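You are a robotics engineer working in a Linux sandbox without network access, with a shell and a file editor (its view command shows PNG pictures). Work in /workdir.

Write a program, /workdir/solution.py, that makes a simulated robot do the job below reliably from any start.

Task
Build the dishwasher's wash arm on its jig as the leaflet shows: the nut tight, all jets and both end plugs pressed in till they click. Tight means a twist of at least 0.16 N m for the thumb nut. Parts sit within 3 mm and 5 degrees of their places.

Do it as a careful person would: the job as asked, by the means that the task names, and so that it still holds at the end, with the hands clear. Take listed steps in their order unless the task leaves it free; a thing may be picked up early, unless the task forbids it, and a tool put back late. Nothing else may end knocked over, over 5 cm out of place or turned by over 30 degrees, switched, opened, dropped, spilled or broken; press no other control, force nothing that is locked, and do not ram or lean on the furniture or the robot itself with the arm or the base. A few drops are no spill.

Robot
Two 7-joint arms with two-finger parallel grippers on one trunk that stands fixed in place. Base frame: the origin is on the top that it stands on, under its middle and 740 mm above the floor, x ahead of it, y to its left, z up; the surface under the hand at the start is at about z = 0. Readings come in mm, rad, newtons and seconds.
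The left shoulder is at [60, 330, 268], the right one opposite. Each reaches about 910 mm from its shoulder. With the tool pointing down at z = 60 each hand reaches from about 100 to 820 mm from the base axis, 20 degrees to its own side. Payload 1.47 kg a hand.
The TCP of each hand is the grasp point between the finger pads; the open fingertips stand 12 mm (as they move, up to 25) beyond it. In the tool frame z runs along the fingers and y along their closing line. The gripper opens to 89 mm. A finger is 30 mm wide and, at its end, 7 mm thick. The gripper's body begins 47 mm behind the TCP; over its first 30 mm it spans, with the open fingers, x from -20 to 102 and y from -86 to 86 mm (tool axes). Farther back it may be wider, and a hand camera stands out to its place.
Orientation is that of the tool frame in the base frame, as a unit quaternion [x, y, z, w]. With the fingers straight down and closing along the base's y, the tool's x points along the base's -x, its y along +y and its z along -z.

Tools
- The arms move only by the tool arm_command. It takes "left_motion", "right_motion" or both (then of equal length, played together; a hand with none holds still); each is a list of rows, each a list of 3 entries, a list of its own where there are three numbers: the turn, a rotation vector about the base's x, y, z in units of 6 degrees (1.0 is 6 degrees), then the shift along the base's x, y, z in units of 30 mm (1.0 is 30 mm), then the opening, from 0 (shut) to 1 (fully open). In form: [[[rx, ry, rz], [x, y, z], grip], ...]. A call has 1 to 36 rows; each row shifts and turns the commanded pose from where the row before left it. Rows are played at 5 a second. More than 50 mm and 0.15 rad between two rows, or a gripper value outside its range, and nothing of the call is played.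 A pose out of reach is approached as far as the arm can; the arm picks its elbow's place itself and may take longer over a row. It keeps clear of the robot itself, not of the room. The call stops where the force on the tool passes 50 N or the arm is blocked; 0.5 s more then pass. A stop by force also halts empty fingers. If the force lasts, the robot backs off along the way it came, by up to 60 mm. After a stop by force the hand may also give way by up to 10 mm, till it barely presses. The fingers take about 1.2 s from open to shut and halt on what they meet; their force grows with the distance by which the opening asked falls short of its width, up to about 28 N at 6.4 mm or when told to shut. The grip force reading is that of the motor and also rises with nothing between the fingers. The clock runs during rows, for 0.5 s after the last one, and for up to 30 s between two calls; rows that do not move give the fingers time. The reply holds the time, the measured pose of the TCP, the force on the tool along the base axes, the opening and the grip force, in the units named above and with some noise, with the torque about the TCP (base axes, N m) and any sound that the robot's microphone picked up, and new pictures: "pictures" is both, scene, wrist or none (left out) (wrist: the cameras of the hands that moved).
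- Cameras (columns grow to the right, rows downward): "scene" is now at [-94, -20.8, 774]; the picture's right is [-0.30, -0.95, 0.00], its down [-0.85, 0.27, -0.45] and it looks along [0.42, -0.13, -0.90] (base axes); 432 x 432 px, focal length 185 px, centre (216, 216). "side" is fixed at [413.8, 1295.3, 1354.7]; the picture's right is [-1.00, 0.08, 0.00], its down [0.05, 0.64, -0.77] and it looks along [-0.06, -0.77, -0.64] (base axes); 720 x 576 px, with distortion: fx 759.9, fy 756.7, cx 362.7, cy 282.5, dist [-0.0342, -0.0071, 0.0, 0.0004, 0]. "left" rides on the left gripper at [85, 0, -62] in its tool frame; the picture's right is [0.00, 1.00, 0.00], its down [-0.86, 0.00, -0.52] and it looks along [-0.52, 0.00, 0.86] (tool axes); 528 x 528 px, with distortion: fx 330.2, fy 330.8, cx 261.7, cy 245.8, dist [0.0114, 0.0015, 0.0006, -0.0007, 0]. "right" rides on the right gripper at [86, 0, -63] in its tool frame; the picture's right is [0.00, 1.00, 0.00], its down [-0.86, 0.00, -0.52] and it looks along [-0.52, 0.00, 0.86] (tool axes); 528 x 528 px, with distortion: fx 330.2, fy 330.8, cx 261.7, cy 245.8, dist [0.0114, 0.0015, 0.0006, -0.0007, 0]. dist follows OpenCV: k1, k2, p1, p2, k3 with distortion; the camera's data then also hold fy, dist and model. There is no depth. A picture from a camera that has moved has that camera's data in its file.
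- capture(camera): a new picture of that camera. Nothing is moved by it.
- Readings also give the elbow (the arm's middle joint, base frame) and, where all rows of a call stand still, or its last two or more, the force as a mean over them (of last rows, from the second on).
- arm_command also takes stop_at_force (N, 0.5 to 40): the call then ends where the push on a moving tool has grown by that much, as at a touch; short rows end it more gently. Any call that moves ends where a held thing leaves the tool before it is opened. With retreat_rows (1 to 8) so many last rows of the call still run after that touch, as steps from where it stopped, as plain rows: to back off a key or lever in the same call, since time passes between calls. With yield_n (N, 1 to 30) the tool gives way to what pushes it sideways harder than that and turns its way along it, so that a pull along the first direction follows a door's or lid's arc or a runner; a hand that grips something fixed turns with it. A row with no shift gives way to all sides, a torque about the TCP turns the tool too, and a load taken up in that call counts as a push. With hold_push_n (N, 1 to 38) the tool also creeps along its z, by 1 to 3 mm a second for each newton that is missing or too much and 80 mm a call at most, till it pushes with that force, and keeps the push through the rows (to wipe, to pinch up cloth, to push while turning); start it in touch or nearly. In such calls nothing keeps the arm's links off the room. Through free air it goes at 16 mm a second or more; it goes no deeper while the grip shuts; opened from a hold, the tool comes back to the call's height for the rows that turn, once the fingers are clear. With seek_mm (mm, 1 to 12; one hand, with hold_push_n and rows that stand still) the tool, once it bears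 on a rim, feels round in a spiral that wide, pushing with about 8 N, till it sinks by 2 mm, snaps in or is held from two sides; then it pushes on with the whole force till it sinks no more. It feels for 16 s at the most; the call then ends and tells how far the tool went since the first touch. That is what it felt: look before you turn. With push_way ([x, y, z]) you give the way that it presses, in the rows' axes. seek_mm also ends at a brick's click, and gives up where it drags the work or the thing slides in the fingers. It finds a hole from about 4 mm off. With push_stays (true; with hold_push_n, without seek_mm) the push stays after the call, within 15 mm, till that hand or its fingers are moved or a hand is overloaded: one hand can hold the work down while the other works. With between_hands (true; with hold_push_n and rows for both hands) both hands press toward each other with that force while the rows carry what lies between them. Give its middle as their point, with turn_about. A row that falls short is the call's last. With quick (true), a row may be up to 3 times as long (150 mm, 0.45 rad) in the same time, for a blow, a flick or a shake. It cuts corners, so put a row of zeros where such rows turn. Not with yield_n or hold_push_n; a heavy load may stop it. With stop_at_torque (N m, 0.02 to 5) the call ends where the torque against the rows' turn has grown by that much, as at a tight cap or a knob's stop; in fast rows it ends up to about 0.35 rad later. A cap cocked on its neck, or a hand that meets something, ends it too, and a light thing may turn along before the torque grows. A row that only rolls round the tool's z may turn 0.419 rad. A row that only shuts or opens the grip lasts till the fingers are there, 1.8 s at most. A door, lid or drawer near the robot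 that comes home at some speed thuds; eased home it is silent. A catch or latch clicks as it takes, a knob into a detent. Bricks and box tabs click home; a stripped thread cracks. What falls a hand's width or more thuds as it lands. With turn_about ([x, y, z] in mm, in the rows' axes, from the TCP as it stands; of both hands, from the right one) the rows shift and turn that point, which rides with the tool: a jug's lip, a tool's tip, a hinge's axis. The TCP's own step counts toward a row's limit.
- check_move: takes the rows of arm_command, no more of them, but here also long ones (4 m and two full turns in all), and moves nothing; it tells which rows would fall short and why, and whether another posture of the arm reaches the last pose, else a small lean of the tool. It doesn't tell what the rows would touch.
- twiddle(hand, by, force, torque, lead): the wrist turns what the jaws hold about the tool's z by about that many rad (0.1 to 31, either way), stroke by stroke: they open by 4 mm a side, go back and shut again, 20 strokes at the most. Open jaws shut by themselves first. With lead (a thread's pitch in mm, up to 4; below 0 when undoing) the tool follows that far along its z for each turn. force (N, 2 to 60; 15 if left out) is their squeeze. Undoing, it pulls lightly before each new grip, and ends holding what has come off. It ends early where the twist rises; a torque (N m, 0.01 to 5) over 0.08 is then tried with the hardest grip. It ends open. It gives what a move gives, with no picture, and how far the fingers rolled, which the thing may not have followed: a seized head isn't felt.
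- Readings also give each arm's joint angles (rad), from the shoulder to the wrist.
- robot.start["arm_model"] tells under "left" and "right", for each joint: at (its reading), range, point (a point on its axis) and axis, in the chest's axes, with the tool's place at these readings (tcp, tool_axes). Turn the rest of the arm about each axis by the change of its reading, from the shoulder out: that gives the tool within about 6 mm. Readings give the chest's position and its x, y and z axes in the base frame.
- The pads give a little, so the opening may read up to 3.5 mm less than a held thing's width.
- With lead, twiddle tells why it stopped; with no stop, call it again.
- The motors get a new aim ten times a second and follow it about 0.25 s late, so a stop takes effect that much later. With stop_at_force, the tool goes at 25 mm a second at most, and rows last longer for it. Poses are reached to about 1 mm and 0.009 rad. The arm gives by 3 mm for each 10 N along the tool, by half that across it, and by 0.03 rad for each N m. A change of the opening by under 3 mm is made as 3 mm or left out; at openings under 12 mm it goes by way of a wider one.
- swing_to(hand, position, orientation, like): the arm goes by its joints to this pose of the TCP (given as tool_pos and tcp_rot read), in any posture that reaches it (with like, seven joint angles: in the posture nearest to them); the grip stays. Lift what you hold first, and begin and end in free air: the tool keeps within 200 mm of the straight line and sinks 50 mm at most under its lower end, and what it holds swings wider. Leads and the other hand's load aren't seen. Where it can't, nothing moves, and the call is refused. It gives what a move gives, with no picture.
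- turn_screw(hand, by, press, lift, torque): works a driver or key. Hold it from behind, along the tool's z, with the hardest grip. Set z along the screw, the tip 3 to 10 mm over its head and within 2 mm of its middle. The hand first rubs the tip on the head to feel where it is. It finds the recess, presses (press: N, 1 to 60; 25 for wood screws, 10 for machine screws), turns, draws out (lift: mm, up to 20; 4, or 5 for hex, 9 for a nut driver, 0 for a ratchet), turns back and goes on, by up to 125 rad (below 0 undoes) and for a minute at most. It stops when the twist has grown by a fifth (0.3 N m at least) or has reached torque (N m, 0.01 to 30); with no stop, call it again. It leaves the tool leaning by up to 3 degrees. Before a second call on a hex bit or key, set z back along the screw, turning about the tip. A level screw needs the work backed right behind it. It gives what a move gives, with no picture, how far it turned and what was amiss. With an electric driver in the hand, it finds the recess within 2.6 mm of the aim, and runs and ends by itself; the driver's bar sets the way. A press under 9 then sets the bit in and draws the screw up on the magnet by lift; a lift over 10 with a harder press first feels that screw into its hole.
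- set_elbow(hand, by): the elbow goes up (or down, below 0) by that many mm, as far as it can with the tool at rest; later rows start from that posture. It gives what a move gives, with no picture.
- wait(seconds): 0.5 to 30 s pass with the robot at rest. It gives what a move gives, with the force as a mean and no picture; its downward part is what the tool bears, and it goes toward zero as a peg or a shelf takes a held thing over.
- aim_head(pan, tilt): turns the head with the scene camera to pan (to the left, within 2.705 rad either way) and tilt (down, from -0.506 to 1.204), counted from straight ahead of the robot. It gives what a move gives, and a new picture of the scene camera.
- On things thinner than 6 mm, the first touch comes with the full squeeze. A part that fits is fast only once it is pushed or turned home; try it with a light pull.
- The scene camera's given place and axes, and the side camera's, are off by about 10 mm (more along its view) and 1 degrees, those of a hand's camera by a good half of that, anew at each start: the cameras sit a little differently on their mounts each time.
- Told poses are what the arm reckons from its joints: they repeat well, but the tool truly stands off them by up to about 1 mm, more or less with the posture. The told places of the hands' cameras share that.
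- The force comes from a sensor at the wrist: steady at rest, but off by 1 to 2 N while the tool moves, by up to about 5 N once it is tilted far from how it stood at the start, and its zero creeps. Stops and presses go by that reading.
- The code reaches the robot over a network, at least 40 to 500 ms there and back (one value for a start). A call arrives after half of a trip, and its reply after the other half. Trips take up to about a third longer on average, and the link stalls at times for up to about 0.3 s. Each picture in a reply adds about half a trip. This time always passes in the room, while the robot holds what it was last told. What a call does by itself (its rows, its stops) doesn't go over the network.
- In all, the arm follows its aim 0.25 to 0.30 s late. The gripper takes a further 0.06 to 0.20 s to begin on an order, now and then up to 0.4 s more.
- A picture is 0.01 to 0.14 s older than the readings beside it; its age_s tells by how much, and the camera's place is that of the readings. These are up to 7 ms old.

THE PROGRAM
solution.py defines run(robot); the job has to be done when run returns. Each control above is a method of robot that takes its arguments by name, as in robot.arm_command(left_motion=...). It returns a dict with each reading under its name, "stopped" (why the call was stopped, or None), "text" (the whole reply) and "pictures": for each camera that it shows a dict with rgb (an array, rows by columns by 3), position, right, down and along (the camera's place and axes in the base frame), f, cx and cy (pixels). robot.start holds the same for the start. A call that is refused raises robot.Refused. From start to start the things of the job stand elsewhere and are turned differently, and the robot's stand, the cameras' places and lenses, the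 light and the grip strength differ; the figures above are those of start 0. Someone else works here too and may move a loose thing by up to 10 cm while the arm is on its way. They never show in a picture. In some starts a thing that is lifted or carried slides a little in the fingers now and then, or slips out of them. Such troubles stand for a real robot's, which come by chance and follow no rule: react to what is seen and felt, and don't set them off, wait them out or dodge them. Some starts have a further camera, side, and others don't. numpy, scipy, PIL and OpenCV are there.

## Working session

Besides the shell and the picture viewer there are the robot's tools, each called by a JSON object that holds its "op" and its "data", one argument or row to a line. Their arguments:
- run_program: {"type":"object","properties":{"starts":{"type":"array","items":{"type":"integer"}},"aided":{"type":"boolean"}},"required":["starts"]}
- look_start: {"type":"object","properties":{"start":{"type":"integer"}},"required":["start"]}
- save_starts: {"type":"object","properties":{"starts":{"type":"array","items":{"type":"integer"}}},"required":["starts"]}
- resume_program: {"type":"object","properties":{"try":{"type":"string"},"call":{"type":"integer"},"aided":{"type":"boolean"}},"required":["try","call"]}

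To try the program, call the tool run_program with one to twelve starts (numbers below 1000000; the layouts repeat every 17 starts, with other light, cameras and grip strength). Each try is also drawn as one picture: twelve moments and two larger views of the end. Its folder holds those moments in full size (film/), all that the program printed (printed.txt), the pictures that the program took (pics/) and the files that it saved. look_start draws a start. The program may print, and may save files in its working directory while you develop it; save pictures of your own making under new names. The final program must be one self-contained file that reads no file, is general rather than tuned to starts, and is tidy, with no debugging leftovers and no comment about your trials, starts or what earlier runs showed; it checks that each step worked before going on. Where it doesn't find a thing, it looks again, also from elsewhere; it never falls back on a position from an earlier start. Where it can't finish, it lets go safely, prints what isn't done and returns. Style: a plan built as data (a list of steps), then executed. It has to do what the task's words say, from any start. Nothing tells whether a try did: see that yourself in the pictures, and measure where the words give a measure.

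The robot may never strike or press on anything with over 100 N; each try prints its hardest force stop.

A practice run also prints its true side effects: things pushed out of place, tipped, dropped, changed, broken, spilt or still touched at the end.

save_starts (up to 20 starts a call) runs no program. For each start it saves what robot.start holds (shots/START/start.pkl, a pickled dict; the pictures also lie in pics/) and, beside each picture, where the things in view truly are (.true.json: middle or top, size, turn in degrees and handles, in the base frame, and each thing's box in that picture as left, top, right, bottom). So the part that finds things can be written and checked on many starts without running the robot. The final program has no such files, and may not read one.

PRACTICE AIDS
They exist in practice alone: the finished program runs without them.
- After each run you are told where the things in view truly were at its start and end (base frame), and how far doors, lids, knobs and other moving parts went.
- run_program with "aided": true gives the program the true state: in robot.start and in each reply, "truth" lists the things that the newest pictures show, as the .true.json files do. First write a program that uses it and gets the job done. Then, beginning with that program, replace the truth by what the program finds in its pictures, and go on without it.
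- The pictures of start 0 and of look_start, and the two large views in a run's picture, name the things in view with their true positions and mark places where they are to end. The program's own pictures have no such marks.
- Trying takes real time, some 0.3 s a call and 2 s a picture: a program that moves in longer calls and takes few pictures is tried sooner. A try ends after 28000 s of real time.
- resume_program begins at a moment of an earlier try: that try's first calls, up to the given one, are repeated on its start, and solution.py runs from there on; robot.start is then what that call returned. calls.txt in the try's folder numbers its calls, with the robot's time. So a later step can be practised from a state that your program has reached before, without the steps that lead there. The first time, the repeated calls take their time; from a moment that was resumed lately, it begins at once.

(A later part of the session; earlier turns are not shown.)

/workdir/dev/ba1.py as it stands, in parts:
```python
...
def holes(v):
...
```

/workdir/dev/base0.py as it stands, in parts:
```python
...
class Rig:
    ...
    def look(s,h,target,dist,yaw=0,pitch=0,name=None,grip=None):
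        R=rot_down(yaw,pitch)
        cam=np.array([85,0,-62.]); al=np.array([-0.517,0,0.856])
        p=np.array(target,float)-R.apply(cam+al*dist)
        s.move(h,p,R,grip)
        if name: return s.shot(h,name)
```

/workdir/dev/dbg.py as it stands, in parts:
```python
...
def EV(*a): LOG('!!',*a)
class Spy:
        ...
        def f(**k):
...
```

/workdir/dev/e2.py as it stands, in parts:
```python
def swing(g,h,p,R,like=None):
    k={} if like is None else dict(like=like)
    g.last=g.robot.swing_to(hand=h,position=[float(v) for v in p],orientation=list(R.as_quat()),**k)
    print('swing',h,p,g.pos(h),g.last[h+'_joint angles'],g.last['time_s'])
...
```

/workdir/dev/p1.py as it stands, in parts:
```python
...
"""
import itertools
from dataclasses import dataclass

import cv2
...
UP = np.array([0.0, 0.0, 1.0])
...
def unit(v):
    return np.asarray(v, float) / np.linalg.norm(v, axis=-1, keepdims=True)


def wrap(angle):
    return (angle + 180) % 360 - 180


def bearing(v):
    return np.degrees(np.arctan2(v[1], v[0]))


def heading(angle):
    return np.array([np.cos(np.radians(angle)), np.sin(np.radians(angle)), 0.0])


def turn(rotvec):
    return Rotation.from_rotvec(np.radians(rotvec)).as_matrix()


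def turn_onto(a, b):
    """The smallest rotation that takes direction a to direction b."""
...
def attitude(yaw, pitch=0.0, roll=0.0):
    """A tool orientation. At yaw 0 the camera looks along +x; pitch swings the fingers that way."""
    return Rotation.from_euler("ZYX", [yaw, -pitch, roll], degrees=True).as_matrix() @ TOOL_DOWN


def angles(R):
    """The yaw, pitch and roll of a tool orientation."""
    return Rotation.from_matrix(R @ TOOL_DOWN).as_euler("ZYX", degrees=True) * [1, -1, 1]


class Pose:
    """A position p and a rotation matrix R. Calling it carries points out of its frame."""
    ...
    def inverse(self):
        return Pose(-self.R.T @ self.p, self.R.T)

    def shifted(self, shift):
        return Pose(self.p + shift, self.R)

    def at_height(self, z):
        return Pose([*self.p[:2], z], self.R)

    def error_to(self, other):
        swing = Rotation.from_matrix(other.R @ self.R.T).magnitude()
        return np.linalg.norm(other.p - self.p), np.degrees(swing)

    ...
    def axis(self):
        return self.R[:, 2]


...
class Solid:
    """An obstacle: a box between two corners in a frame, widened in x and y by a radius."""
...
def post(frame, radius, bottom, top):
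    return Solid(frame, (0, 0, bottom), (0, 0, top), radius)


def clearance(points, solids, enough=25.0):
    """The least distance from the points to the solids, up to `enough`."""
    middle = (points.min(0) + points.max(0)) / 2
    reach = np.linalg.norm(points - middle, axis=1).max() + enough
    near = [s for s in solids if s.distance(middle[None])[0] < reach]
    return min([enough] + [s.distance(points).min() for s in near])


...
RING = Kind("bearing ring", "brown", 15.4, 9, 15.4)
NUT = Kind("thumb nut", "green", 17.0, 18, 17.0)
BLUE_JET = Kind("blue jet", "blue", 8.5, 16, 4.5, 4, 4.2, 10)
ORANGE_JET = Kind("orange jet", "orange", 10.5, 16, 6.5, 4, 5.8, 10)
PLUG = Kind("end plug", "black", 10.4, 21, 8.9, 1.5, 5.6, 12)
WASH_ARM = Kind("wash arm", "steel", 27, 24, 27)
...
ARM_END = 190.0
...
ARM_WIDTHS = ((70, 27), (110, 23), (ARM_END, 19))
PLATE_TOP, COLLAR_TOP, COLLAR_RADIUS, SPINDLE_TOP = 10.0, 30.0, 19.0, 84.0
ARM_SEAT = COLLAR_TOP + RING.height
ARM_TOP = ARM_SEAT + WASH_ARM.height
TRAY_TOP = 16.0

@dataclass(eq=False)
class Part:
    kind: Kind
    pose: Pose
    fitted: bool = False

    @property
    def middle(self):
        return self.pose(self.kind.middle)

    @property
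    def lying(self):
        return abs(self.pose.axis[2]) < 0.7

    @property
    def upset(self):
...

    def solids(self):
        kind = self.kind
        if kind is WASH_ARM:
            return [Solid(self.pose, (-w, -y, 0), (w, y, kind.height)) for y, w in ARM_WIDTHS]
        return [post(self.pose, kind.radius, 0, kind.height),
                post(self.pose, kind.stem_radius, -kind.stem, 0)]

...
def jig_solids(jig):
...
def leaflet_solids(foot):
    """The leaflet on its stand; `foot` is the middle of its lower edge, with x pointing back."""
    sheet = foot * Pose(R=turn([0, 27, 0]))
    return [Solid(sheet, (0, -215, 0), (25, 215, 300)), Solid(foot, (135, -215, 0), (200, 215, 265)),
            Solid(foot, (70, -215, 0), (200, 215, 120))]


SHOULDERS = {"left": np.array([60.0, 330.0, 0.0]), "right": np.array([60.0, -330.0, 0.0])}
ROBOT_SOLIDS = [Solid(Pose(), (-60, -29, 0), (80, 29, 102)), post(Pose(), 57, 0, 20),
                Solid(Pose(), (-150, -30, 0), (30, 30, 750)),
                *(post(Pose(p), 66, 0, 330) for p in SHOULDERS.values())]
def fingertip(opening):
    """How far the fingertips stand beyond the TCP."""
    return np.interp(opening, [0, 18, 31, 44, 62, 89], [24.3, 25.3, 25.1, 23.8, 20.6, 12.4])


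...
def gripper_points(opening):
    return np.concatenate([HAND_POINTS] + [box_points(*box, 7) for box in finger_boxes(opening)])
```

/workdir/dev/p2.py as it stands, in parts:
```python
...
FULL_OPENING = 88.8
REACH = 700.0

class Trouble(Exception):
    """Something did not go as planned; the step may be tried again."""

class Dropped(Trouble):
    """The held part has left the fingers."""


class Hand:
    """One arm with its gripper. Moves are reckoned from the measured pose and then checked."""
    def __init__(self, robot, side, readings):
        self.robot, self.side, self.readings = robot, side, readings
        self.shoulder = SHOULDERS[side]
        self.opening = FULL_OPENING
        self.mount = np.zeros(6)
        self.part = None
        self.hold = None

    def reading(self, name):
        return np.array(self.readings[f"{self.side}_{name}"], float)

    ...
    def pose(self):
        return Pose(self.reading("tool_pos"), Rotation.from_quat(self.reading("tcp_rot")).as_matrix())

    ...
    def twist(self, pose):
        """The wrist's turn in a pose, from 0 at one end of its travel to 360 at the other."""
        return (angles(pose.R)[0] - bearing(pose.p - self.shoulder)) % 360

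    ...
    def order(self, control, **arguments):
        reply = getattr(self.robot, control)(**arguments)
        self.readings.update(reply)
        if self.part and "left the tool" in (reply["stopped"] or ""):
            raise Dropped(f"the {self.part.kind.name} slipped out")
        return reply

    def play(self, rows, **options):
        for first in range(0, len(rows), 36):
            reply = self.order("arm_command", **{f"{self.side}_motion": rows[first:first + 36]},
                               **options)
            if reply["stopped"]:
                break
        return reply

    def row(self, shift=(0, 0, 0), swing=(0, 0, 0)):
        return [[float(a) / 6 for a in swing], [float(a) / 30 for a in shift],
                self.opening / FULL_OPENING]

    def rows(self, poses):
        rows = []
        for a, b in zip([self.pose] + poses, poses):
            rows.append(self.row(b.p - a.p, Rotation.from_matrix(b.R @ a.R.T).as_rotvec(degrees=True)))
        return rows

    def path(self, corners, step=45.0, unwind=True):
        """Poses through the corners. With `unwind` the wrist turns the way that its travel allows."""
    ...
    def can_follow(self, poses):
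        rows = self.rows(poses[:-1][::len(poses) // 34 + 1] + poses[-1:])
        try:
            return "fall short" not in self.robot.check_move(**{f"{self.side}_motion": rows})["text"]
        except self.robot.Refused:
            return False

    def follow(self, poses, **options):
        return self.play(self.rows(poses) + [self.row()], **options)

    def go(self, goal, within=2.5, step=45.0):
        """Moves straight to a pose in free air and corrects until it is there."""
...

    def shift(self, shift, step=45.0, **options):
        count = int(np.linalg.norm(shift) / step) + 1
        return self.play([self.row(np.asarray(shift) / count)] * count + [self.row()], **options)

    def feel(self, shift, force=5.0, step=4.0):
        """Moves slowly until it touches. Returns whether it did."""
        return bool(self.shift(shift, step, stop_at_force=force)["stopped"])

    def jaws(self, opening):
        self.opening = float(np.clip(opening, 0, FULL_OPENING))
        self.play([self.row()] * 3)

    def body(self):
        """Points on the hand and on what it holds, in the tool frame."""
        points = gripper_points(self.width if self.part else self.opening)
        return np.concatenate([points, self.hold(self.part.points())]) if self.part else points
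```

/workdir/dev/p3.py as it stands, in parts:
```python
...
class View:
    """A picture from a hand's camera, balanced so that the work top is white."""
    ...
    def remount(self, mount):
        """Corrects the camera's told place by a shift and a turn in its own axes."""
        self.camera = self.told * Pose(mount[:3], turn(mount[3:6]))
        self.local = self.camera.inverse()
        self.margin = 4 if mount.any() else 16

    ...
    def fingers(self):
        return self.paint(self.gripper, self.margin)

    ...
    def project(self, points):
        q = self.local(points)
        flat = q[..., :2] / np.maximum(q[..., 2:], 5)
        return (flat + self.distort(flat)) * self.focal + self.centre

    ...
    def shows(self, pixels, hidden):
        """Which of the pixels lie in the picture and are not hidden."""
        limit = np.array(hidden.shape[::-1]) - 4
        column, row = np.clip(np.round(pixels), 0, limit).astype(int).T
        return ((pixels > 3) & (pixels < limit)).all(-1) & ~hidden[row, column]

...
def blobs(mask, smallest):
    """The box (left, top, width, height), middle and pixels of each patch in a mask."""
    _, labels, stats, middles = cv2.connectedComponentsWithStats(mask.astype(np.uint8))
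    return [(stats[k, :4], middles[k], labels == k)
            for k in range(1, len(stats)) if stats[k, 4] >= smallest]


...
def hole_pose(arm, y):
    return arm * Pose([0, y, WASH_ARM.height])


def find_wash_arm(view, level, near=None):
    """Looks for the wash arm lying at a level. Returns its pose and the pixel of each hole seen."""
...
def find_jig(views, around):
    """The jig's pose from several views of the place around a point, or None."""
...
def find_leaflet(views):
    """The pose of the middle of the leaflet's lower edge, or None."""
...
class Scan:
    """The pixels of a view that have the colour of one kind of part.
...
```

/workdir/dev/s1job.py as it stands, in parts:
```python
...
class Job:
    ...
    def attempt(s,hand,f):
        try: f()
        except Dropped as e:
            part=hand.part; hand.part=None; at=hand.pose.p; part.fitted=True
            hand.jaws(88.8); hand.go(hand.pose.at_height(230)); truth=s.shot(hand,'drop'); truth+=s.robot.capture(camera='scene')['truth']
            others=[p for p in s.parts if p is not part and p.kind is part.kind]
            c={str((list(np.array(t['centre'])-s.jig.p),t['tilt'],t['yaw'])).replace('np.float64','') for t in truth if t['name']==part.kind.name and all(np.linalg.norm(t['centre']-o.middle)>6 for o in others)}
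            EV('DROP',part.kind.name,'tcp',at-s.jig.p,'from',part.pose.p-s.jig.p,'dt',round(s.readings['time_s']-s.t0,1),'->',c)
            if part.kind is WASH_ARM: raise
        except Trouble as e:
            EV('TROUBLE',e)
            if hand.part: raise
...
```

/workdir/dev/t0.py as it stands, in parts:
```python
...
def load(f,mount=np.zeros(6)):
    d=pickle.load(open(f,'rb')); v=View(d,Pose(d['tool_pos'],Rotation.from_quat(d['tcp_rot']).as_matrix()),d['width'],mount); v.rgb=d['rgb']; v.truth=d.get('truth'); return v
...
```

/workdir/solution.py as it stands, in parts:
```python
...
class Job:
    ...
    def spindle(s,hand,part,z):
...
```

```bash
cd /workdir && python3 - <<'E'
import pickle,numpy as np
np.set_printoptions(precision=2,suppress=True)
for s in range(17):
    d=pickle.load(open(f'shots/{s}/start.pkl','rb'))
    print(s,d['left_tool_pos'],d['left_tcp_rot'],d['right_tool_pos'],d['right_tcp_rot'],np.array(d['right_joint angles'])[[0,2,6]],list(d['pictures']))
print(d.keys()); print([j['range'] for j in d['arm_model']['right']['joints']] if 'joints' in d['arm_model']['right'] else d['arm_model']['right'].keys())
E
grep -h -B2 'forearm' runs/012_start*/log.txt | sed -E 's/(left|right) joints allow[^]]*\]//' | cut -c1-230
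```

```text
0 [462.1, -29.0, 307.0] [0.0, 1.0, 0.0, 0.0] [152.7, -608.6, 339.6] [0.0, 1.0, 0.0, 0.0] [-1.2  -0.03  1.92] ['scene', 'right', 'left', 'side']
1 [318.1, -36.2, 382.4] [0.0, 1.0, 0.0, 0.0] [338.8, -412.8, 343.5] [0.0, 1.0, 0.0, 0.0] [-0.92  0.42  2.54] ['scene', 'right', 'left', 'side']
2 [462.4, -16.7, 361.5] [0.0, 1.0, 0.0, 0.0] [152.9, -608.7, 310.7] [0.0, 1.0, 0.0, 0.0] [-1.17 -0.06  1.93] ['scene', 'right', 'left', 'side']
3 [521.0, -2.0, 274.6] [0.0, 1.0, 0.0, -0.001] [152.7, -608.9, 328.3] [0.0, 1.0, 0.0, 0.0] [-1.17 -0.06  1.93] ['scene', 'right', 'left', 'side']
4 [318.3, -39.4, 382.2] [0.0, 1.0, 0.0, 0.0] [152.5, -609.1, 347.5] [0.001, 1.0, -0.001, 0.001] [-1.2  -0.03  1.91] ['scene', 'right', 'left', 'side']
5 [462.5, -11.5, 318.8] [0.001, 1.0, 0.0, 0.001] [342.2, -430.6, 336.3] [0.001, 1.0, 0.0, 0.0] [-0.84  0.35  2.56] ['scene', 'right', 'left', 'side']
6 [463.0, -7.5, 356.3] [0.0, 1.0, 0.0, 0.0] [359.4, -446.8, 327.0] [0.0, 1.0, 0.001, 0.0] [-0.95  0.42  2.52] ['scene', 'right', 'left', 'side']
7 [462.0, -27.7, 302.6] [0.0, 1.0, 0.0, 0.0] [152.6, -608.8, 295.4] [0.0, 1.0, 0.0, 0.0] [-1.17 -0.06  1.93] ['scene', 'right', 'left', 'side']
8 [390.0, -34.6, 284.9] [0.0, 1.0, 0.0, 0.0] [152.1, -608.9, 420.3] [-0.001, 1.0, 0.001, -0.001] [-1.12 -0.08  1.94] ['scene', 'right', 'left', 'side']
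9 [462.0, -23.8, 356.1] [0.0, 1.0, 0.0, 0.0] [434.7, -504.9, 303.8] [0.0, 1.0, 0.0, 0.0] [-1.25  0.71  2.53] ['scene', 'right', 'left', 'side']
10 [462.6, -11.8, 342.8] [0.0, 1.0, 0.001, 0.0] [152.8, -608.5, 307.1] [0.0, 1.0, 0.001, -0.001] [-1.14 -0.08  1.95] ['scene', 'right', 'left', 'side']
11 [390.0, -36.3, 332.9] [-0.001, 1.0, 0.0, -0.001] [65.6, -623.7, 281.9] [0.001, 1.0, 0.0, 0.0] [-1.45 -0.08  1.64] ['scene', 'right', 'left', 'side']
12 [455.2, -83.2, 297.6] [0.0, 1.0, 0.0, 0.0] [383.8, -414.7, 289.9] [-0.001, 1.0, -0.001, 0.0] [-1.01  0.59  2.56] ['scene', 'right', 'left', 'side']
13 [461.8, -32.0, 252.5] [0.0, 1.0, 0.0, 0.0] [327.2, -504.9, 383.5] [0.0, 1.0, 0.0, 0.002] [-0.91  0.23  2.43] ['scene', 'right', 'left', 'side']
14 [317.6, -42.1, 373.9] [0.0, 1.0, 0.0, 0.0] [378.1, -447.9, 321.5] [0.0, 1.0, 0.0, 0.0] [-1.05  0.53  2.51] ['scene', 'right', 'left', 'side']
15 [318.1, -41.5, 366.2] [0.0, 1.0, 0.001, 0.0] [152.5, -608.7, 310.6] [0.0, 1.0, 0.0, 0.0] [-1.16 -0.06  1.93] ['scene', 'right', 'left', 'side']
16 [462.0, -25.3, 330.0] [0.0, 1.0, 0.0, 0.0] [152.8, -608.8, 312.7] [0.0, 1.0, 0.0, 0.0] [-1.19 -0.04  1.92] ['scene', 'right', 'left', 'side']
dict_keys(['stopped', 'text', 'time_s', 'left_tool_pos', 'left_tcp_rot', 'left_contact_force', 'left_wrist_torque', 'left_gripper_width', 'left_grip_force', 'left_joint angles', 'left_elbow', 'right_tool_pos', 'right_tcp_rot', 'right_contact_force', 'right_wrist_torque', 'right_gripper_width', 'right_grip_force', 'right_joint angles', 'right_elbow', 'chest position', 'chest axes', 'head pan, tilt', 'pictures', 'arm_model'])
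dict_keys(['at', 'range', 'point', 'axis', 'slides', 'tcp', 'tool_axes'])
#356 635.8 r arm_c n3  p[ 379.9 -399.7  118.8] a[90.  -0.1 -0.6] F[ 0.3  0.3 -0.1] w31.9 j[ 0.7 -0.5 -0.9  2.7 -0.5  0.8  1.8] 
#357 636.9 r arm_c n2  p[ 378.5 -406.8  117.5] a[89.7 -0.5  0.2] F[0.2 0.4 0.2] w31.9 j[ 0.7 -0.5 -0.9  2.7 -0.5  0.8  1.7] 
#359 641.3 r arm_c n36  p[ 369.3 -336.6  180.4] a[-176.4   -5.6    0.7] F[0.1 0.5 0.1] w31.9 j[ 0.9 -0.9 -0.8  2.7 -0.7  1.1  0.5]  the right forearm leant on something, up to 60 N hardest press of base, trunk or arm so far: 60 N 
--
    if r['stopped']: raise Trouble(r['stopped'])
                     ^^^^^^^^^^^^^^^^^^^^^^^^^^^
<run_path>.Trouble: stopped in row 15 (right hand): the arm was blocked (forearm on something outside); the commanded pose is now the measured one
```

```bash
cd /workdir && cat > dev/e8.py <<'E'
def run(robot):
    robot=Spy(robot); rd=dict(robot.start); L=Hand(robot,'left',rd); R=Hand(robot,'right',rd)
    def T(f):
        try: f()
        except Exception as e: EV(repr(e)[:300])
    R.go(Pose([max(330,R.pose.p[0]),max(-500,R.pose.p[1]),R.pose.p[2]],R.pose.R))
    L.follow(L.path([L.pose.at_height(340),Pose([400,420,340],attitude(90))]))
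    def mv(h,p,*a): h.follow(h.path([Pose(p,attitude(*a))]))
    mv(R,[340,-400,200],90); EV('elbow'); T(lambda:R.order('set_elbow',hand='right',by=200))
    mv(R,[340,-300,200],270); EV('elbow'); T(lambda:R.order('set_elbow',hand='right',by=200))
    mv(R,[340,-300,200],90); EV('swing')
    def sw(h):
        j=h.reading('joint angles'); p=h.pose; b=np.radians(bearing(p.p-h.shoulder)); tw=np.radians(h.twist(p)-180)*(1 if h.side=='left' else -1)
        h.order('swing_to',hand=h.side,position=list(p.p),orientation=list(Rotation.from_matrix(p.R).as_quat()),like=[b,j[1],0,j[3],0,j[5],tw])
    T(lambda:sw(R))
    mv(R,[340,-300,200],200); T(lambda:sw(R))
    EV('pitch')
    mv(R,[250,120,200],247); mv(R,[250,120,110],247,-60);  mv(R,[250,120,60],247,-60); mv(R,[250,120,110],247,-60); mv(R,[250,120,110],247,30); mv(R,[250,120,60],247,30); mv(R,[250,120,200],247,0)
    mv(R,[400,-400,300],90); T(lambda:R.order('set_elbow',hand='right',by=200))
    mv(L,[230,-130,200],110); mv(L,[230,-130,140],110,-60); mv(L,[230,-130,140],110,30); mv(L,[300,100,200],90); T(lambda:L.order('set_elbow',hand='left',by=200))
E
cat dev/p1.py dev/p2.py dev/dbg.py dev/e8.py > solution.py
```

```text
(no output)
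```

{"op": "run_program", "data": {
  "starts": [0]
}}

```text
start 0: the program ran to its end; ended at 61 s after 24 calls; force stops 0; side effects: none; picture: runs/013_start0/film.png
truly, at the start (base frame, mm): wash arm middle [241.0, -221.0, 12.0], turned -88.0 degrees; bearing ring middle [242.0, 63.0, 5.0], turned 36.0 degrees; bearing ring middle [147.0, 42.0, 5.0], turned -150.0 degrees; blue jet middle [249.0, -468.0, 19.0], turned -90.0 degrees; blue jet middle [293.0, -512.0, 19.0], turned -90.0 degrees; blue jet middle [337.0, -468.0, 19.0], turned -90.0 degrees; blue jet middle [337.0, -512.0, 19.0], turned -90.0 degrees; blue jet middle [381.0, -468.0, 19.0], turned -90.0 degrees; blue jet middle [249.0, -512.0, 19.0], turned -90.0 degrees; orange jet middle [293.0, -468.0, 19.0], turned -90.0 degrees; orange jet middle [381.0, -512.0, 19.0], turned -90.0 degrees; end plug middle [447.0, 33.0, 10.0], turned -94.0 degrees; end plug middle [495.0, 150.0, 10.0], turned -85.0 degrees; thumb nut middle [434.0, -157.0, 9.0], turned -172.0 degrees; wash arm leaflet middle [582.0, -138.0, 133.0], turned -90.0 degrees; pan support middle [345.0, 300.0, 31.0], turned -70.0 degrees
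truly, at the end (base frame, mm): wash arm middle [241.0, -221.0, 12.0], turned -88.0 degrees; bearing ring middle [242.0, 63.0, 5.0], turned 36.0 degrees; bearing ring middle [147.0, 42.0, 5.0], turned -150.0 degrees; blue jet middle [249.0, -468.0, 19.0], turned -90.0 degrees; blue jet middle [293.0, -512.0, 19.0], turned -90.0 degrees; blue jet middle [337.0, -468.0, 19.0], turned -90.0 degrees; blue jet middle [337.0, -512.0, 19.0], turned -90.0 degrees; blue jet middle [381.0, -468.0, 19.0], turned -90.0 degrees; blue jet middle [249.0, -512.0, 19.0], turned -90.0 degrees; orange jet middle [293.0, -468.0, 19.0], turned -90.0 degrees; orange jet middle [381.0, -512.0, 19.0], turned -90.0 degrees; end plug middle [447.0, 33.0, 10.0], turned -94.0 degrees; end plug middle [495.0, 150.0, 10.0], turned -85.0 degrees; thumb nut middle [434.0, -157.0, 9.0], turned -172.0 degrees; pan support middle [345.0, 300.0, 31.0], turned -70.0 degrees; small burner head middle [178.0, 390.0, 13.0], turned 75.0 degrees
```

```bash
cd /workdir && sed -E 's/(left|right) joints allow[^]]*\]//; s/ F\[[^]]*\]//; s/np.float64//g; s/\{.*\}//' runs/013_start0/log.txt | cut -c1-230
```

```text
#1 2.0 r arm_c n6  p[ 330.8 -499.7  339.1] a[ 0.1 -0.   0. ] w88.8 j[-1.1 -0.6  0.4  2.2  0.2  1.5  2.4] 
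#2 5.4 l arm_c n14  p[399.4 420.1 340. ] a[90.1 -0.2  0. ] w88.8 j[ 0.  -0.4 -0.2  2.1 -0.1  1.4 -1.7] 
#3 8.6 r arm_c n13  p[ 340.1 -400.5  200.3] a[90.  -0.2 -0.1] w88.8 j[-0.5 -0.6  0.3  2.7  0.2  1.1  1.2] 
!! elbow
#4 9.6 r set_e n0  p[ 340.1 -400.6  200.4] a[90.  -0.2 -0.2] w88.8 j[-0.5 -0.6  0.3  2.7  0.2  1.1  1.2] right hand out of reach, approached as far as the arm can: row 1
#5 15.0 r arm_c n24  p[ 340.4 -299.5  200.2] a[-89.7   0.2   0.4] w88.8 j[ 0.3 -0.7 -0.2  2.7 -0.1  1.1 -1.4] 
!! elbow
#6 15.9 r set_e n0  p[ 340.3 -299.5  200.2] a[-89.8   0.2   0.4] w88.8 j[ 0.3 -0.7 -0.2  2.7 -0.1  1.1 -1.4] right hand out of reach, approached as far as the arm can: row 1
#7 21.3 r arm_c n24  p[ 340.2 -299.4  201. ] a[90.  -0.2 -0.2] w88.8 j[-0.4 -0.7  0.5  2.7  0.3  1.2  1.4] 
!! swing
#8 22.7 r swing n0  p[ 339.8 -299.5  200.7] a[90.1 -0.  -0.5] w88.8 j[ 0.1 -0.7  0.1  2.7  0.   1.1  1.6]
#9 26.3 r arm_c n15  p[ 340.1 -299.2  200.3] a[-160.1   -0.2   -0.1] w88.8 j[ 0.5 -0.7 -0.3  2.7 -0.2  1.1 -0. ] 
#10 27.5 r swing n0  p[ 340.3 -299.4  200.3] a[-160.1   -0.2   -0.1] w88.8 j[ 0.1 -0.6 -0.   2.7 -0.   1.1 -0.2]
!! pitch
#11 30.4 r arm_c n11  p[250.  120.  200.2] a[-113.     0.1    0.1] w88.8 j[ 0.6  0.1  0.6  2.  -0.1  1.   0.1] 
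#12 32.8 r arm_c n9  p[250.4 119.6 110. ] a[-112.5  -60.     0.3] w88.8 j[ 0.9  0.5  0.3  2.7  0.1 -1.1 -0.2] 
#13 34.0 r arm_c n3  p[250.1 119.9  59.6] a[-113.8  -59.9   -0.5] w88.8 j[ 0.9  0.7  0.3  2.7  0.1 -1.2 -0.2] 
#14 35.3 r arm_c n3  p[249.2 120.4 110.3] a[-112.5  -60.     0.3] w88.8 j[ 0.9  0.5  0.3  2.7  0.1 -1.1 -0.2] 
#15 38.7 r arm_c n13  p[250.6 120.4 109.8] a[-113.1   29.9    0.3] w88.8 j[ 1.4  0.7 -0.4  1.5  0.2  1.6 -0.1] 
#16 39.9 r arm_c n3  p[250.2 120.1  60.4] a[-112.8   30.1   -0.4] w88.8 j[ 1.4  0.7 -0.3  1.5  0.2  1.5 -0.1] 
#17 41.5 r arm_c n5  p[249.5 119.3 200.3] a[-113.    -0.1   -0.2] w88.8 j[ 1.5  0.1 -0.4  2.   0.   1.  -0. ] 
#18 46.4 r arm_c n21  p[ 400.2 -400.6  299.8] a[89.8 -0.1  0.1] w88.8 j[ 0.6 -0.6 -0.6  2.2 -0.3  1.4  1.7] 
#19 47.6 r set_e n0  p[ 400.3 -400.2  299.7] a[90.  -0.1  0.1] w88.8 j[ 0.3 -0.5 -0.4  2.3 -0.2  1.3  1.5] right hand out of reach, approached as far as the arm can: row 1
#20 51.2 l arm_c n15  p[ 229.7 -130.9  199.8] a[110.1   0.3   0.1] w88.8 j[ 0.3  0.2  0.9  2.  -0.1  1.1  0.1] 
#21 54.5 l arm_c n9  p[ 230.2 -129.5  140. ] a[110.  -60.3   0. ] w88.8 j[ 1.4  0.3 -0.2  2.8 -0.1 -1.   0.1] 
#22 57.8 l arm_c n13  p[ 230.3 -129.9  140.3] a[109.7  30.1   0.1] w88.8 j[ 1.3  0.6 -0.2  1.4  0.1  1.6 -0.1] 
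#23 59.8 l arm_c n7  p[299.1 100.3 199.2] a[90.1 -0.  -0.2] w88.8 j[ 1.2 -0.5 -0.4  2.5 -0.2  1.  -0.6] 
#24 60.7 l set_e n0  p[299.9 100.2 199. ] a[90.1 -0.2  0. ] w88.8 j[ 1.2 -0.5 -0.4  2.5 -0.2  1.  -0.6] left hand out of reach, approached as far as the arm can: row 1
```

```bash
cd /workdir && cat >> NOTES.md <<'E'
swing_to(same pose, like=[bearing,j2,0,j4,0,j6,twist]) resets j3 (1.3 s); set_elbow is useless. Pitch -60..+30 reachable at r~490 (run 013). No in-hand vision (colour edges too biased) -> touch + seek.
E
cd dev && python3 - <<'E'
p1=open('p1.py').read()
p1=p1.replace("from dataclasses import dataclass\n","from dataclasses import dataclass, field\n")
p1=p1.replace('''class Part:
    kind: Kind
    pose: Pose
    fitted: bool = False
''','''class Part:
    """A part that is "loose", "fitted" or "lost"; a lost one keeps the pose where it was last."""
    kind: Kind
    pose: Pose = None
    state: str = "lost"
    failed_grasps: list = field(default_factory=list)
''')
p1=p1.replace('''    def solids(self):
        kind = self.kind''','''    def is_at(self, seat, across, along):
        x, y, z = seat.inverse()(self.pose.p)
        return np.hypot(x, y) < across and abs(z) < along and abs(self.pose.axis @ seat.axis) > 0.9

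    def solids(self):
        kind = self.kind''')
p1=p1.replace("PLATE_TOP, COLLAR_TOP, COLLAR_RADIUS, SPINDLE_TOP = 10.0, 30.0, 19.0, 84.0","PLATE_TOP, COLLAR_TOP, COLLAR_RADIUS = 10.0, 30.0, 19.0\nSPINDLE_SHOULDER, SPINDLE_TOP = 71.5, 84.0")
p1=p1.replace("TRAY_TOP = 16.0","NUT_SEAT = ARM_TOP + RING.height\nTRAY_TOP, TRAY_RIM = 16.0, 24.0")
open('p1.py','w').write(p1)

p2=open('p2.py').read()
p2=p2.replace("REACH = 700.0","REACH = 730.0\nCAMERA, LINE_OF_SIGHT = np.array([85.0, 0.0, -62.0]), unit([-0.52, 0.0, 0.86])")
p2=p2.replace('''class Dropped(Trouble):
    """The held part has left the fingers."""


''','''def viewpoint(point, distance, yaw, pitch):
    """The tool pose from which the hand's camera looks at a point."""
    R = attitude(yaw, pitch)
    return Pose(point - R @ (CAMERA + distance * LINE_OF_SIGHT), R)


''')
p2=p2.replace('''        self.hold = None
''','''        self.hold = None
        self.clicked = False
''')
p2=p2.replace('''        reply = getattr(self.robot, control)(**arguments)
        self.readings.update(reply)
        if self.part and "left the tool" in (reply["stopped"] or ""):
            raise Dropped(f"the {self.part.kind.name} slipped out")
        return reply
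''','''        try:
            reply = getattr(self.robot, control)(**arguments)
        except self.robot.Refused as refusal:
            raise Trouble(f"the robot refused: {refusal}") from refusal
        self.readings.update(reply)
        self.clicked |= "snap" in reply["text"]
        if self.part and "left the tool" in (reply["stopped"] or ""):
            raise Trouble(f"the {self.part_with('lost').kind.name} slipped out")
        return reply

    def part_with(self, state):
        """Notes that the held part is no longer held, and returns it."""
        part, self.part = self.part, None
        part.pose, part.state = self.pose * self.hold, state
        return part
''')
old=p2[p2.index('    def follow(self'):p2.index('    def shift(self')]
new='''    def follow(self, poses):
        reply = self.play(self.rows(poses) + [self.row()])
        if reply["stopped"]:
            raise Trouble(f"the {self.side} hand was stopped: {reply['stopped']}")

    def go(self, goal, within=2.5):
        """Moves straight to a pose in free air and corrects until it is there."""
        for _ in range(5):
            distance, swing = self.pose.error_to(goal)
            if distance <= within and swing <= 0.7 * within:
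                return
            self.follow(self.path([goal if distance > 3 else self.pose.toward(goal, 0.65)], unwind=False))
        distance, swing = self.pose.error_to(goal)
        if distance > within + 2 or swing > 2.5:
            raise Trouble(f"the {self.side} hand did not reach its goal")

    def straighten(self):
        """Brings the elbow back over the line from shoulder to hand, clear of the room."""
        joints, here = self.reading("joint angles"), self.pose
        if abs(joints[2]) > 0.3:
            wrist = np.radians(self.twist(here) - 180) * (1 if self.side == "left" else -1)
            like = [np.radians(bearing(here.p - self.shoulder)), joints[1], 0, joints[3], 0, joints[5], wrist]
            with suppress(Trouble):
                self.order("swing_to", hand=self.side, position=here.p.tolist(), like=np.array(like).tolist(),
                           orientation=Rotation.from_matrix(here.R).as_quat().tolist())

'''
p2=p2.replace(old,new)
p2=p2.replace('''    def jaws(self, opening):''','''    def seek(self, way, force, radius):
        """Feels round for a hole while it pushes along a way."""
        self.play([self.row()] * 3, hold_push_n=force, seek_mm=radius, push_way=way.tolist())

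    def jaws(self, opening):''')
p2=p2.replace('''    def body(self):''','''    def look(self):
        picture = self.robot.capture(camera=self.side)["pictures"][self.side]
        return View(picture, self.pose, self.width, self.mount)

    def body(self):''')
p2=p2.replace("points = gripper_points(self.width if self.part else self.opening)","points = gripper_points(self.width if self.part else self.opening)")
open('p2.py','w').write(p2.rstrip()+'\n\n\n')
p1=open('p1.py').read()
p1=p1.replace("import itertools\n","import itertools\nfrom contextlib import suppress\n")
p1=p1.replace('''    def error_to(self, other):''','''    def toward(self, other, share):
        swing = Rotation.from_matrix(other.R @ self.R.T).as_rotvec(degrees=True)
        return Pose(self.p + share * (other.p - self.p), turn(share * swing) @ self.R)

    def error_to(self, other):''')
open('p1.py','w').write(p1.rstrip()+'\n\n\n')
p3=open('p3.py').read(); open('p3.py','w').write(p3.rstrip()+'\n\n\n')
E
cat > p4.py <<'E'
# ------------------------------------------------------------------------------------ the bench

class Bench:
    """What is known of the things on the work top."""

    def __init__(self, kinds):
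        self.parts = [Part(kind) for kind in kinds]
        self.arm = next(part for part in self.parts if part.kind is WASH_ARM)
        self.jig = None
        self.jig_solids, self.leaflet, self.tray, self.clutter = [], [], [], []

    def having(self, state, kind=None):
        return [part for part in self.parts if part.state == state and kind in (None, part.kind)]

    def part_solids(self, *without):
        return [solid for part in self.parts if part.state != "lost" and part not in without
                for solid in part.solids()]

    def solids(self, *without):
        return (ROBOT_SOLIDS + self.jig_solids + self.leaflet + self.tray + self.clutter
                + self.part_solids(*without))

    def assembly(self):
        """The room that the finished wash arm takes up."""
        return [Solid(self.jig, (-20, -ARM_END, ARM_SEAT), (20, ARM_END, ARM_TOP + 16)),
                Solid(self.jig, (-27, -90, ARM_SEAT), (27, 90, NUT_SEAT + NUT.height))]

    def scans(self, views, kind, *without):
        """Scans for one kind of part, in which the other known things are not mistaken for it."""
        arm = self.arm.solids() if self.arm.state != "lost" else []
        screens = ROBOT_SOLIDS + self.jig_solids[1:] + arm
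        ignored = self.leaflet + self.part_solids(self.arm, *without)
        if kind.colour == "black":
            ignored += screens + self.jig_solids[:1] + self.tray
        return [Scan(view, kind, ignored, screens) for view in views]

    def levels(self, point_at):
        """The heights of the surfaces that a line of sight meets; `point_at` follows that line."""
        tops = {PLATE_TOP: self.jig_solids[:1], TRAY_TOP: self.tray,
                ARM_TOP: self.arm.solids() if self.arm.state == "fitted" else []}
        found = [level for level, solids in tops.items()
                 if clearance(point_at(level + 8)[None] - 9 * UP, solids) < 2]
        spot = point_at(8)
        on_top = spot[0] > 0 and any(np.linalg.norm(spot - p) < REACH for p in SHOULDERS.values())
        if on_top and clearance(spot[None], self.jig_solids[:1] + self.tray + self.leaflet) > 0:
            found.append(0.0)
        return found

    def on_spindle(self, kind):
        """The poses in which a part of this kind may be on the spindle."""
        if kind is NUT:
            levels = NUT_SEAT, SPINDLE_TOP - 3.5
        elif kind is RING:
            levels = ARM_TOP if self.arm.state == "fitted" else COLLAR_TOP, SPINDLE_SHOULDER, SPINDLE_TOP
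        else:
            levels = ()
        return [self.jig.shifted(level * UP) for level in levels]

    def note(self, part, pose):
        part.pose, part.state = pose, "loose"
        self.clutter = [solid for solid in self.clutter if solid.distance(part.middle[None])[0] > 0]

    def note_clutter(self, views):
        """Takes dark things that do not belong to the job as obstacles."""
        ticks = np.arange(-500, 501, 10.0)
        grid = np.stack(np.meshgrid(self.jig.p[0] + ticks, self.jig.p[1] + 200 + ticks, [25.0]), -1)[:, :, 0]
        dark, seen = np.zeros((2, *grid.shape[:2]))
        for scan in self.scans(views, PLUG):
            pixels = scan.view.project(grid.reshape(-1, 3))
            shown = scan.view.shows(pixels, scan.hidden).reshape(seen.shape)
            dark += shown & map_coordinates(scan.mask, pixels.T[::-1], order=0).reshape(seen.shape)
            seen += shown
        for _, _, cells in blobs(dark > 0.7 * np.maximum(seen, 1), 12):
            (x, y), radius = cv2.minEnclosingCircle(np.float32(grid[cells][:, :2]))
            solid = post(Pose([x, y, 0]), radius + 5, 0, 65)
            if radius < 110 and all(solid.distance(p.middle[None])[0] > 15 for p in self.having("loose")):
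                self.clutter.append(solid)

    def free_spots(self, part):
        """Open places on the work top, those near the part first."""
        solids = self.solids(part) + self.assembly()
        spots = [self.jig([x, y, 0]) for x in range(-220, 61, 20) for y in range(-160, 381, 20)]
        rooms = [clearance(spot + [[0, 0, 5], [0, 0, 45]], solids, 70) for spot in spots]
        costs = [np.linalg.norm(spot - part.middle) - 8 * room for spot, room in zip(spots, rooms)]
        return [spots[k] for k in np.argsort(costs) if rooms[k] > 45]


# --------------------------------------------------------------------------------------- grasps

APPROACH = 92.0
CARRY_HEIGHT = 46.0
TIP_GAP = 1.8
TURN_FROM, TURN_TO = -60.0, 30.0


@dataclass
class Grasp:
    tool: Pose
    widths: tuple
    opening: float
    cost: float

    @property
    def hover(self):
        return self.tool.shifted(-APPROACH * self.tool.axis)


def grasp_at(point, floor, yaw, pitch, offset, widths, gap, cost):
    """A grasp with the fingertips at the height `floor` and `point` at `offset` along the tool's x."""
    R = attitude(yaw, pitch)
    corner = min((R @ [x - offset, 0, 0])[2] for x in (-15, 15))
    depth = (point[2] + corner - floor) / -R[2, 2]
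    tool = Pose(point - R @ [offset, 0, fingertip(widths[0]) - depth], R)
    return Grasp(tool, widths, widths[1] + 2 * gap, cost + abs(pitch) + 3 * (7 - gap))


def floor_under(part):
    """The height down to which the fingers may reach beside a part."""
    if part.lying:
        return part.pose.p[2] - part.kind.radius + TIP_GAP
    return min(part.pose.p[2], part.pose(part.kind.height * UP)[2]) + TIP_GAP


def head_middle(part):
    return part.pose((part.kind.height - part.kind.taper) / 2 * UP)


def fitting_grasps(part):
    """Grasps that leave free the faces on which the part is fitted."""
    kind, floor, widths = part.kind, floor_under(part), (2 * part.kind.radius,) * 2
    for gap in (7, 3.5):
        if kind is WASH_ARM:
            for yaw, pitch in itertools.product((90, 270), (0, -14, -28)):
                yield grasp_at(part.middle, floor + 1.2, bearing(part.pose.R[:, 0]) + yaw, pitch, 0,
                               widths, gap, 0)
        elif kind is PLUG:
            for yaw, offset in ((180, -17), (0, 17)):
                yield grasp_at(part.pose.p, floor, bearing(part.pose.axis) + yaw, 0, offset,
                               widths, gap, 20 * (offset > 0))
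        else:
            for yaw, pitch in itertools.product(range(0, 360, 15), (0,) if kind is NUT else (0, -12, -24)):
                yield grasp_at(part.pose(4 * UP), floor + 2.2 * (kind is NUT), yaw, pitch, pitch / 2.4,
                               widths, gap, abs(wrap(yaw - 90)) / 15)


def fetching_grasps(part):
    """Grasps that are only good enough to take a small part to a better place."""
    kind, floor = part.kind, floor_under(part)
    points = part.pose(part.points())
    for swing in range(0, 360, 15):
        yaw = swing + (bearing(part.pose.axis) if part.lying else 0)
        across = points @ heading(yaw + 90)
        point = part.middle if part.lying and swing % 180 else head_middle(part)
        point = point + heading(yaw + 90) * ((across.max() + across.min()) / 2 - point @ heading(yaw + 90))
        width = across.max() - across.min()
        square = not part.lying or swing % 90 == 0
        widths = (width if square else min(2 * kind.radius, kind.height + kind.stem), width)
        cost = 0 if not part.lying or swing % 180 == 0 else 10 if square else 40
        for gap, (pitch, offset) in itertools.product((7, 3.5), ((0, 0), (0, 9), (0, -9), (-25, -8), (-50, -11))):
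            yield grasp_at(point, floor, yaw, pitch, offset, widths, gap, cost + abs(offset))


def turning_grasps(part):
    """Grasps from which a quarter turn of the hand brings an upset part toward its proper rest."""
    point, floor = head_middle(part), floor_under(part)
    slope = np.radians(-TURN_FROM)
    offset = min((point[2] - floor - 2.2 * np.cos(slope)) / np.sin(slope) - 15, 5)
    swings = range(0, 360, 15) if not part.lying else (0,) if part.kind.stem else (0, 180)
    for swing in swings:
        yaw = swing + (bearing(part.pose.axis) if part.lying else 0)
        yield grasp_at(point, floor, yaw, TURN_FROM, offset, (2 * part.kind.radius,) * 2, 7, 0)


def useful_grasps(part):
    return turning_grasps(part) if part.upset else fitting_grasps(part)


def awkwardness(hand, tool):
    """A cost for tool poses near the limits of the arm; infinite where it should not go."""
    twist, span, pitch = abs(hand.twist(tool) - 180), hand.span(tool.p), angles(tool.R)[1]
    if span > REACH or (pitch < -40 and (twist > 50 or span < 430)):
        return np.inf
    return 3 * max(twist - 150, 0) + max(220 - span, 0)


def rank_grasps(hand, part, grasps, solids):
    """The grasps that the hand has room for, the best first."""
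    ranked, bodies = [], {}
    near = [solid for solid in solids if solid.distance(part.middle[None])[0] < 330]
    for grasp in grasps:
        cost = grasp.cost + awkwardness(hand, grasp.tool)
        if cost == np.inf:
            continue
        if grasp.opening not in bodies:
            bodies[grasp.opening] = gripper_points(grasp.opening)
        points = grasp.tool(bodies[grasp.opening])
        raised = np.maximum(points, [-np.inf, -np.inf, floor_under(part) + 6.5])
        room = clearance(raised, near, 8)
        if room > 1 and clearance(points, near, 1) > 0.3:
            tried = sum(Pose(R=R).error_to(Pose(R=grasp.tool.R))[1] < 20 for R in part.failed_grasps)
            ranked.append((cost + 5 * (8 - room) + 25 * tried, grasp))
    for _, grasp in sorted(ranked, key=lambda pair: pair[0]):
        way_in = [grasp.tool.toward(grasp.hover, share) for share in (0.15, 0.35, 0.6, 1)]
        if all(clearance(pose(bodies[grasp.opening]), near, 2) > 1 for pose in way_in):
            yield grasp


# -------------------------------------------------------------------------------------- the job

PARKED = {"left": Pose([400, 420, 340], attitude(90)), "right": Pose([480, -500, 340], attitude(90))}
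OVERVIEW = [Pose([x, y, z], attitude(0, pitch)) for x, y, z, pitch in (
    (410, 100, 320, -15), (220, 20, 300, -20), (250, -190, 290, -20), (330, -120, 320, 25))]
MORE_OVERVIEW = [Pose([x, y, z], attitude(yaw, pitch)) for x, y, z, yaw, pitch in (
    (330, 0, 340, 0, 25), (330, -240, 340, 0, 25), (280, -60, 340, 90, -25), (280, -260, 320, 90, -25))]
CALIBRATION_VIEWS = ((250, 45, 5), (260, 110, -28), (240, 180, -10), (250, 250, 0), (205, 90, -5),
                     (270, 140, 10), (270, 300, -15))
GOOD_MATCH = 0.62
LANE = 76.0
PRESS_FORCE = 30.0
NUT_TWIST, NUT_PITCH = 0.25, 1.25


class Job:
    def __init__(self, robot, kinds):
        readings = dict(robot.start)
        self.hands = {side: Hand(robot, side, readings) for side in SHOULDERS}
        self.bench = Bench(kinds)

    # Getting about

    def routes(self, hand, goal):
        """Lists of corners that lead to a goal. A part is carried low and beside the jig if it can be."""
        here, jig = hand.pose, self.bench.jig
        if hand.part:
            low = [[here.toward(goal, max(1 - LANE / (np.linalg.norm((goal.p - here.p)[:2]) + 1), 0)).p]]
            for x in (-LANE, LANE):
                first, last = (jig([x, jig.inverse()(pose.p)[1], 0]) for pose in (here, goal))
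                low += [[last], [first, last]]

            def cost(vias):
                legs = list(zip([here.p] + vias, vias + [goal.p]))
                nearest = min(hand.span(a + k * (b - a)) for a, b in legs for k in (0, 0.25, 0.5, 0.75))
                return sum(np.linalg.norm((b - a)[:2]) for a, b in legs) + 5 * max(280 - nearest, 0)

            for vias in sorted(low, key=cost):
                turned = [Pose(via, goal.R if via is vias[-1] else here.R).at_height(here.p[2]) for via in vias]
                top = max(here.p[2], goal.p[2])
                yield turned + [turned[-1].at_height(top), goal.at_height(top), goal]
        for level in (0, 150, 220, 340):
            start, end = here.at_height(max(level, here.p[2])), goal.at_height(max(level, goal.p[2]))
            yield [start, end, goal]
            if jig:
                lane = [Pose([jig.p[0], *pose.p[1:]], pose.R) for pose in (start, end)]
                yield [start, *lane, end, goal]

    def route(self, hand, goal):
        """The poses along a free way to a goal, or None."""
        solids, body = self.bench.solids(hand.part), hand.body()
        room_at_goal = clearance(goal(body), solids, 12)
        room = min(room_at_goal, clearance(hand.pose(body), solids, 12)) - 1
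        if room_at_goal < 1 or hand.span(goal.p) > REACH:
            return None
        for corners in self.routes(hand, goal):
            if all(clearance(pose(body), solids, 12) >= room for pose in hand.path(corners, 20)):
                poses = hand.path(corners, 35 if hand.part else 45)
                if hand.can_follow(poses):
                    return poses
        return None

    def travel(self, hand, goal):
        """Goes to a goal if there is a way. Returns whether it did."""
        poses = self.route(hand, goal)
        if poses:
            hand.follow(poses)
            if clearance(hand.pose(hand.body()), self.bench.solids(hand.part), 30) >= 30:
                hand.straighten()
            hand.go(goal)
        return bool(poses)

    def must_travel(self, hand, goal):
        if not self.travel(hand, goal):
            raise Trouble(f"the {hand.side} hand found no free way")

    def draw_back(self, hand, height):
        """Lifts the hand until its lowest point is at a height, backing out from under an overhang."""
        here, body, solids = hand.pose, hand.body(), self.bench.solids(hand.part)
        rise = max(height - here(body)[:, 2].min(), 0) * UP
        if min(clearance(here.shifted(k * rise)(body), solids, 2) for k in (0.4, 0.7, 1)) < 1 < rise[2]:
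            if here.axis[2] > -0.95:
                here = here.shifted(-55 * here.axis)
                hand.go(here)
                rise = max(height - here(body)[:, 2].min(), 0) * UP
        hand.follow(hand.path([here.shifted(rise)], 35, unwind=False))

    def park(self, hand):
        if hand.pose.error_to(PARKED[hand.side])[0] > 10:
            self.must_travel(hand, PARKED[hand.side])

    def other(self, hand):
        return next(other for other in self.hands.values() if other is not hand)

    # Finding things

    def views(self, hand, poses):
        """Takes a picture from each of the poses that can be reached."""
        for pose in poses:
            hand.opening = FULL_OPENING
            if self.travel(hand, pose):
                yield hand.look()

    def two_views(self, hand, point, distance):
        """Pictures of a place from two sides."""
        outward = bearing(point - hand.shoulder)
        poses = [viewpoint(point, distance, outward + twist, -8) for twist in (120, 240, 180, 50, 310)]
        return list(itertools.islice(self.views(hand, poses), 2))

    def calibrate(self, hand, views):
        """Fits the camera's mount and the wash arm's pose to more pictures of the arm's holes."""
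        arm = self.bench.arm
        aim = arm.pose(WASH_ARM.height * UP) + [45 if arm.state == "loose" else 15, 20, 0]
        poses = [viewpoint(aim, *view) for view in CALIBRATION_VIEWS]
        poses = [pose for pose in poses if hand.span(pose.p) > 270]
        views = views + list(itertools.islice(self.views(hand, poses), 5))
        sightings = [(view, find_wash_arm(view, arm.pose.p[2], arm.pose)[1]) for view in views]
        sightings = [(view, seen) for view, seen in sightings if seen]
        if len(sightings) < 3:
            raise Trouble("too few holes of the wash arm were seen")
        pose, mount, misfit = adjust(sightings, arm.pose, hand.mount, True)
        if misfit > 0.9:
            raise Trouble("the pictures of the wash arm do not agree")
        arm.pose, hand.mount = pose.at_height(arm.pose.p[2]), mount
        for view in views:
            view.remount(mount)
        return views

    def sight(self, hand, part, views, near, reach):
        """The pose in which some pictures show a part within reach of a pose, or None."""
        if part.kind is WASH_ARM:
            for level in (0.0, ARM_SEAT):
                found = [(view, *find_wash_arm(view, level, near if reach < 50 else None)) for view in views]
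                found = [(view, pose, seen) for view, pose, seen in found if seen]
                if found:
                    view, pose, seen = max(found, key=lambda sighting: len(sighting[2]))
                    pose, _, misfit = adjust([(view, seen)], pose, hand.mount, False)
                    if misfit < 1.2:
                        return pose.at_height(level)
            return None
        expected = [near] * (reach < 50) + self.bench.on_spindle(part.kind)
        for match, pose in find_parts(self.bench.scans(views, part.kind, part), self.bench.levels, expected):
            if match > GOOD_MATCH and np.linalg.norm(pose.p - near.p) < reach:
                return pose
        return None

    def search(self, hand, part):
        """Looks for a lost part, first where it was last and then all over the work top."""
        last = part.pose or self.bench.jig.shifted([0, 200, 0])
        places = [self.bench.jig([x, y, 0]) for x in (-170, 40) for y in (-300, -90, 120, 330)]
        places = [last.at_height(0).p] + sorted(places, key=lambda place: np.linalg.norm(place - last.p))
        sides = ((120, 300, -18), (240, 300, -18), (180, 260, 5), (50, 260, 5), (310, 260, 5))
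        order = sorted(itertools.product(range(len(places)), range(len(sides))), key=sum)
        poses = [viewpoint(places[p], sides[s][1], bearing(places[p] - hand.shoulder) + sides[s][0], sides[s][2])
                 for p, s in order]
        for view in self.views(hand, poses):
            lead = self.sight(hand, part, [view], last, np.inf)
            if lead:
                views = self.two_views(hand, lead(part.kind.middle), 220) or [view]
                pose = self.sight(hand, part, views, lead, 40)
                if pose:
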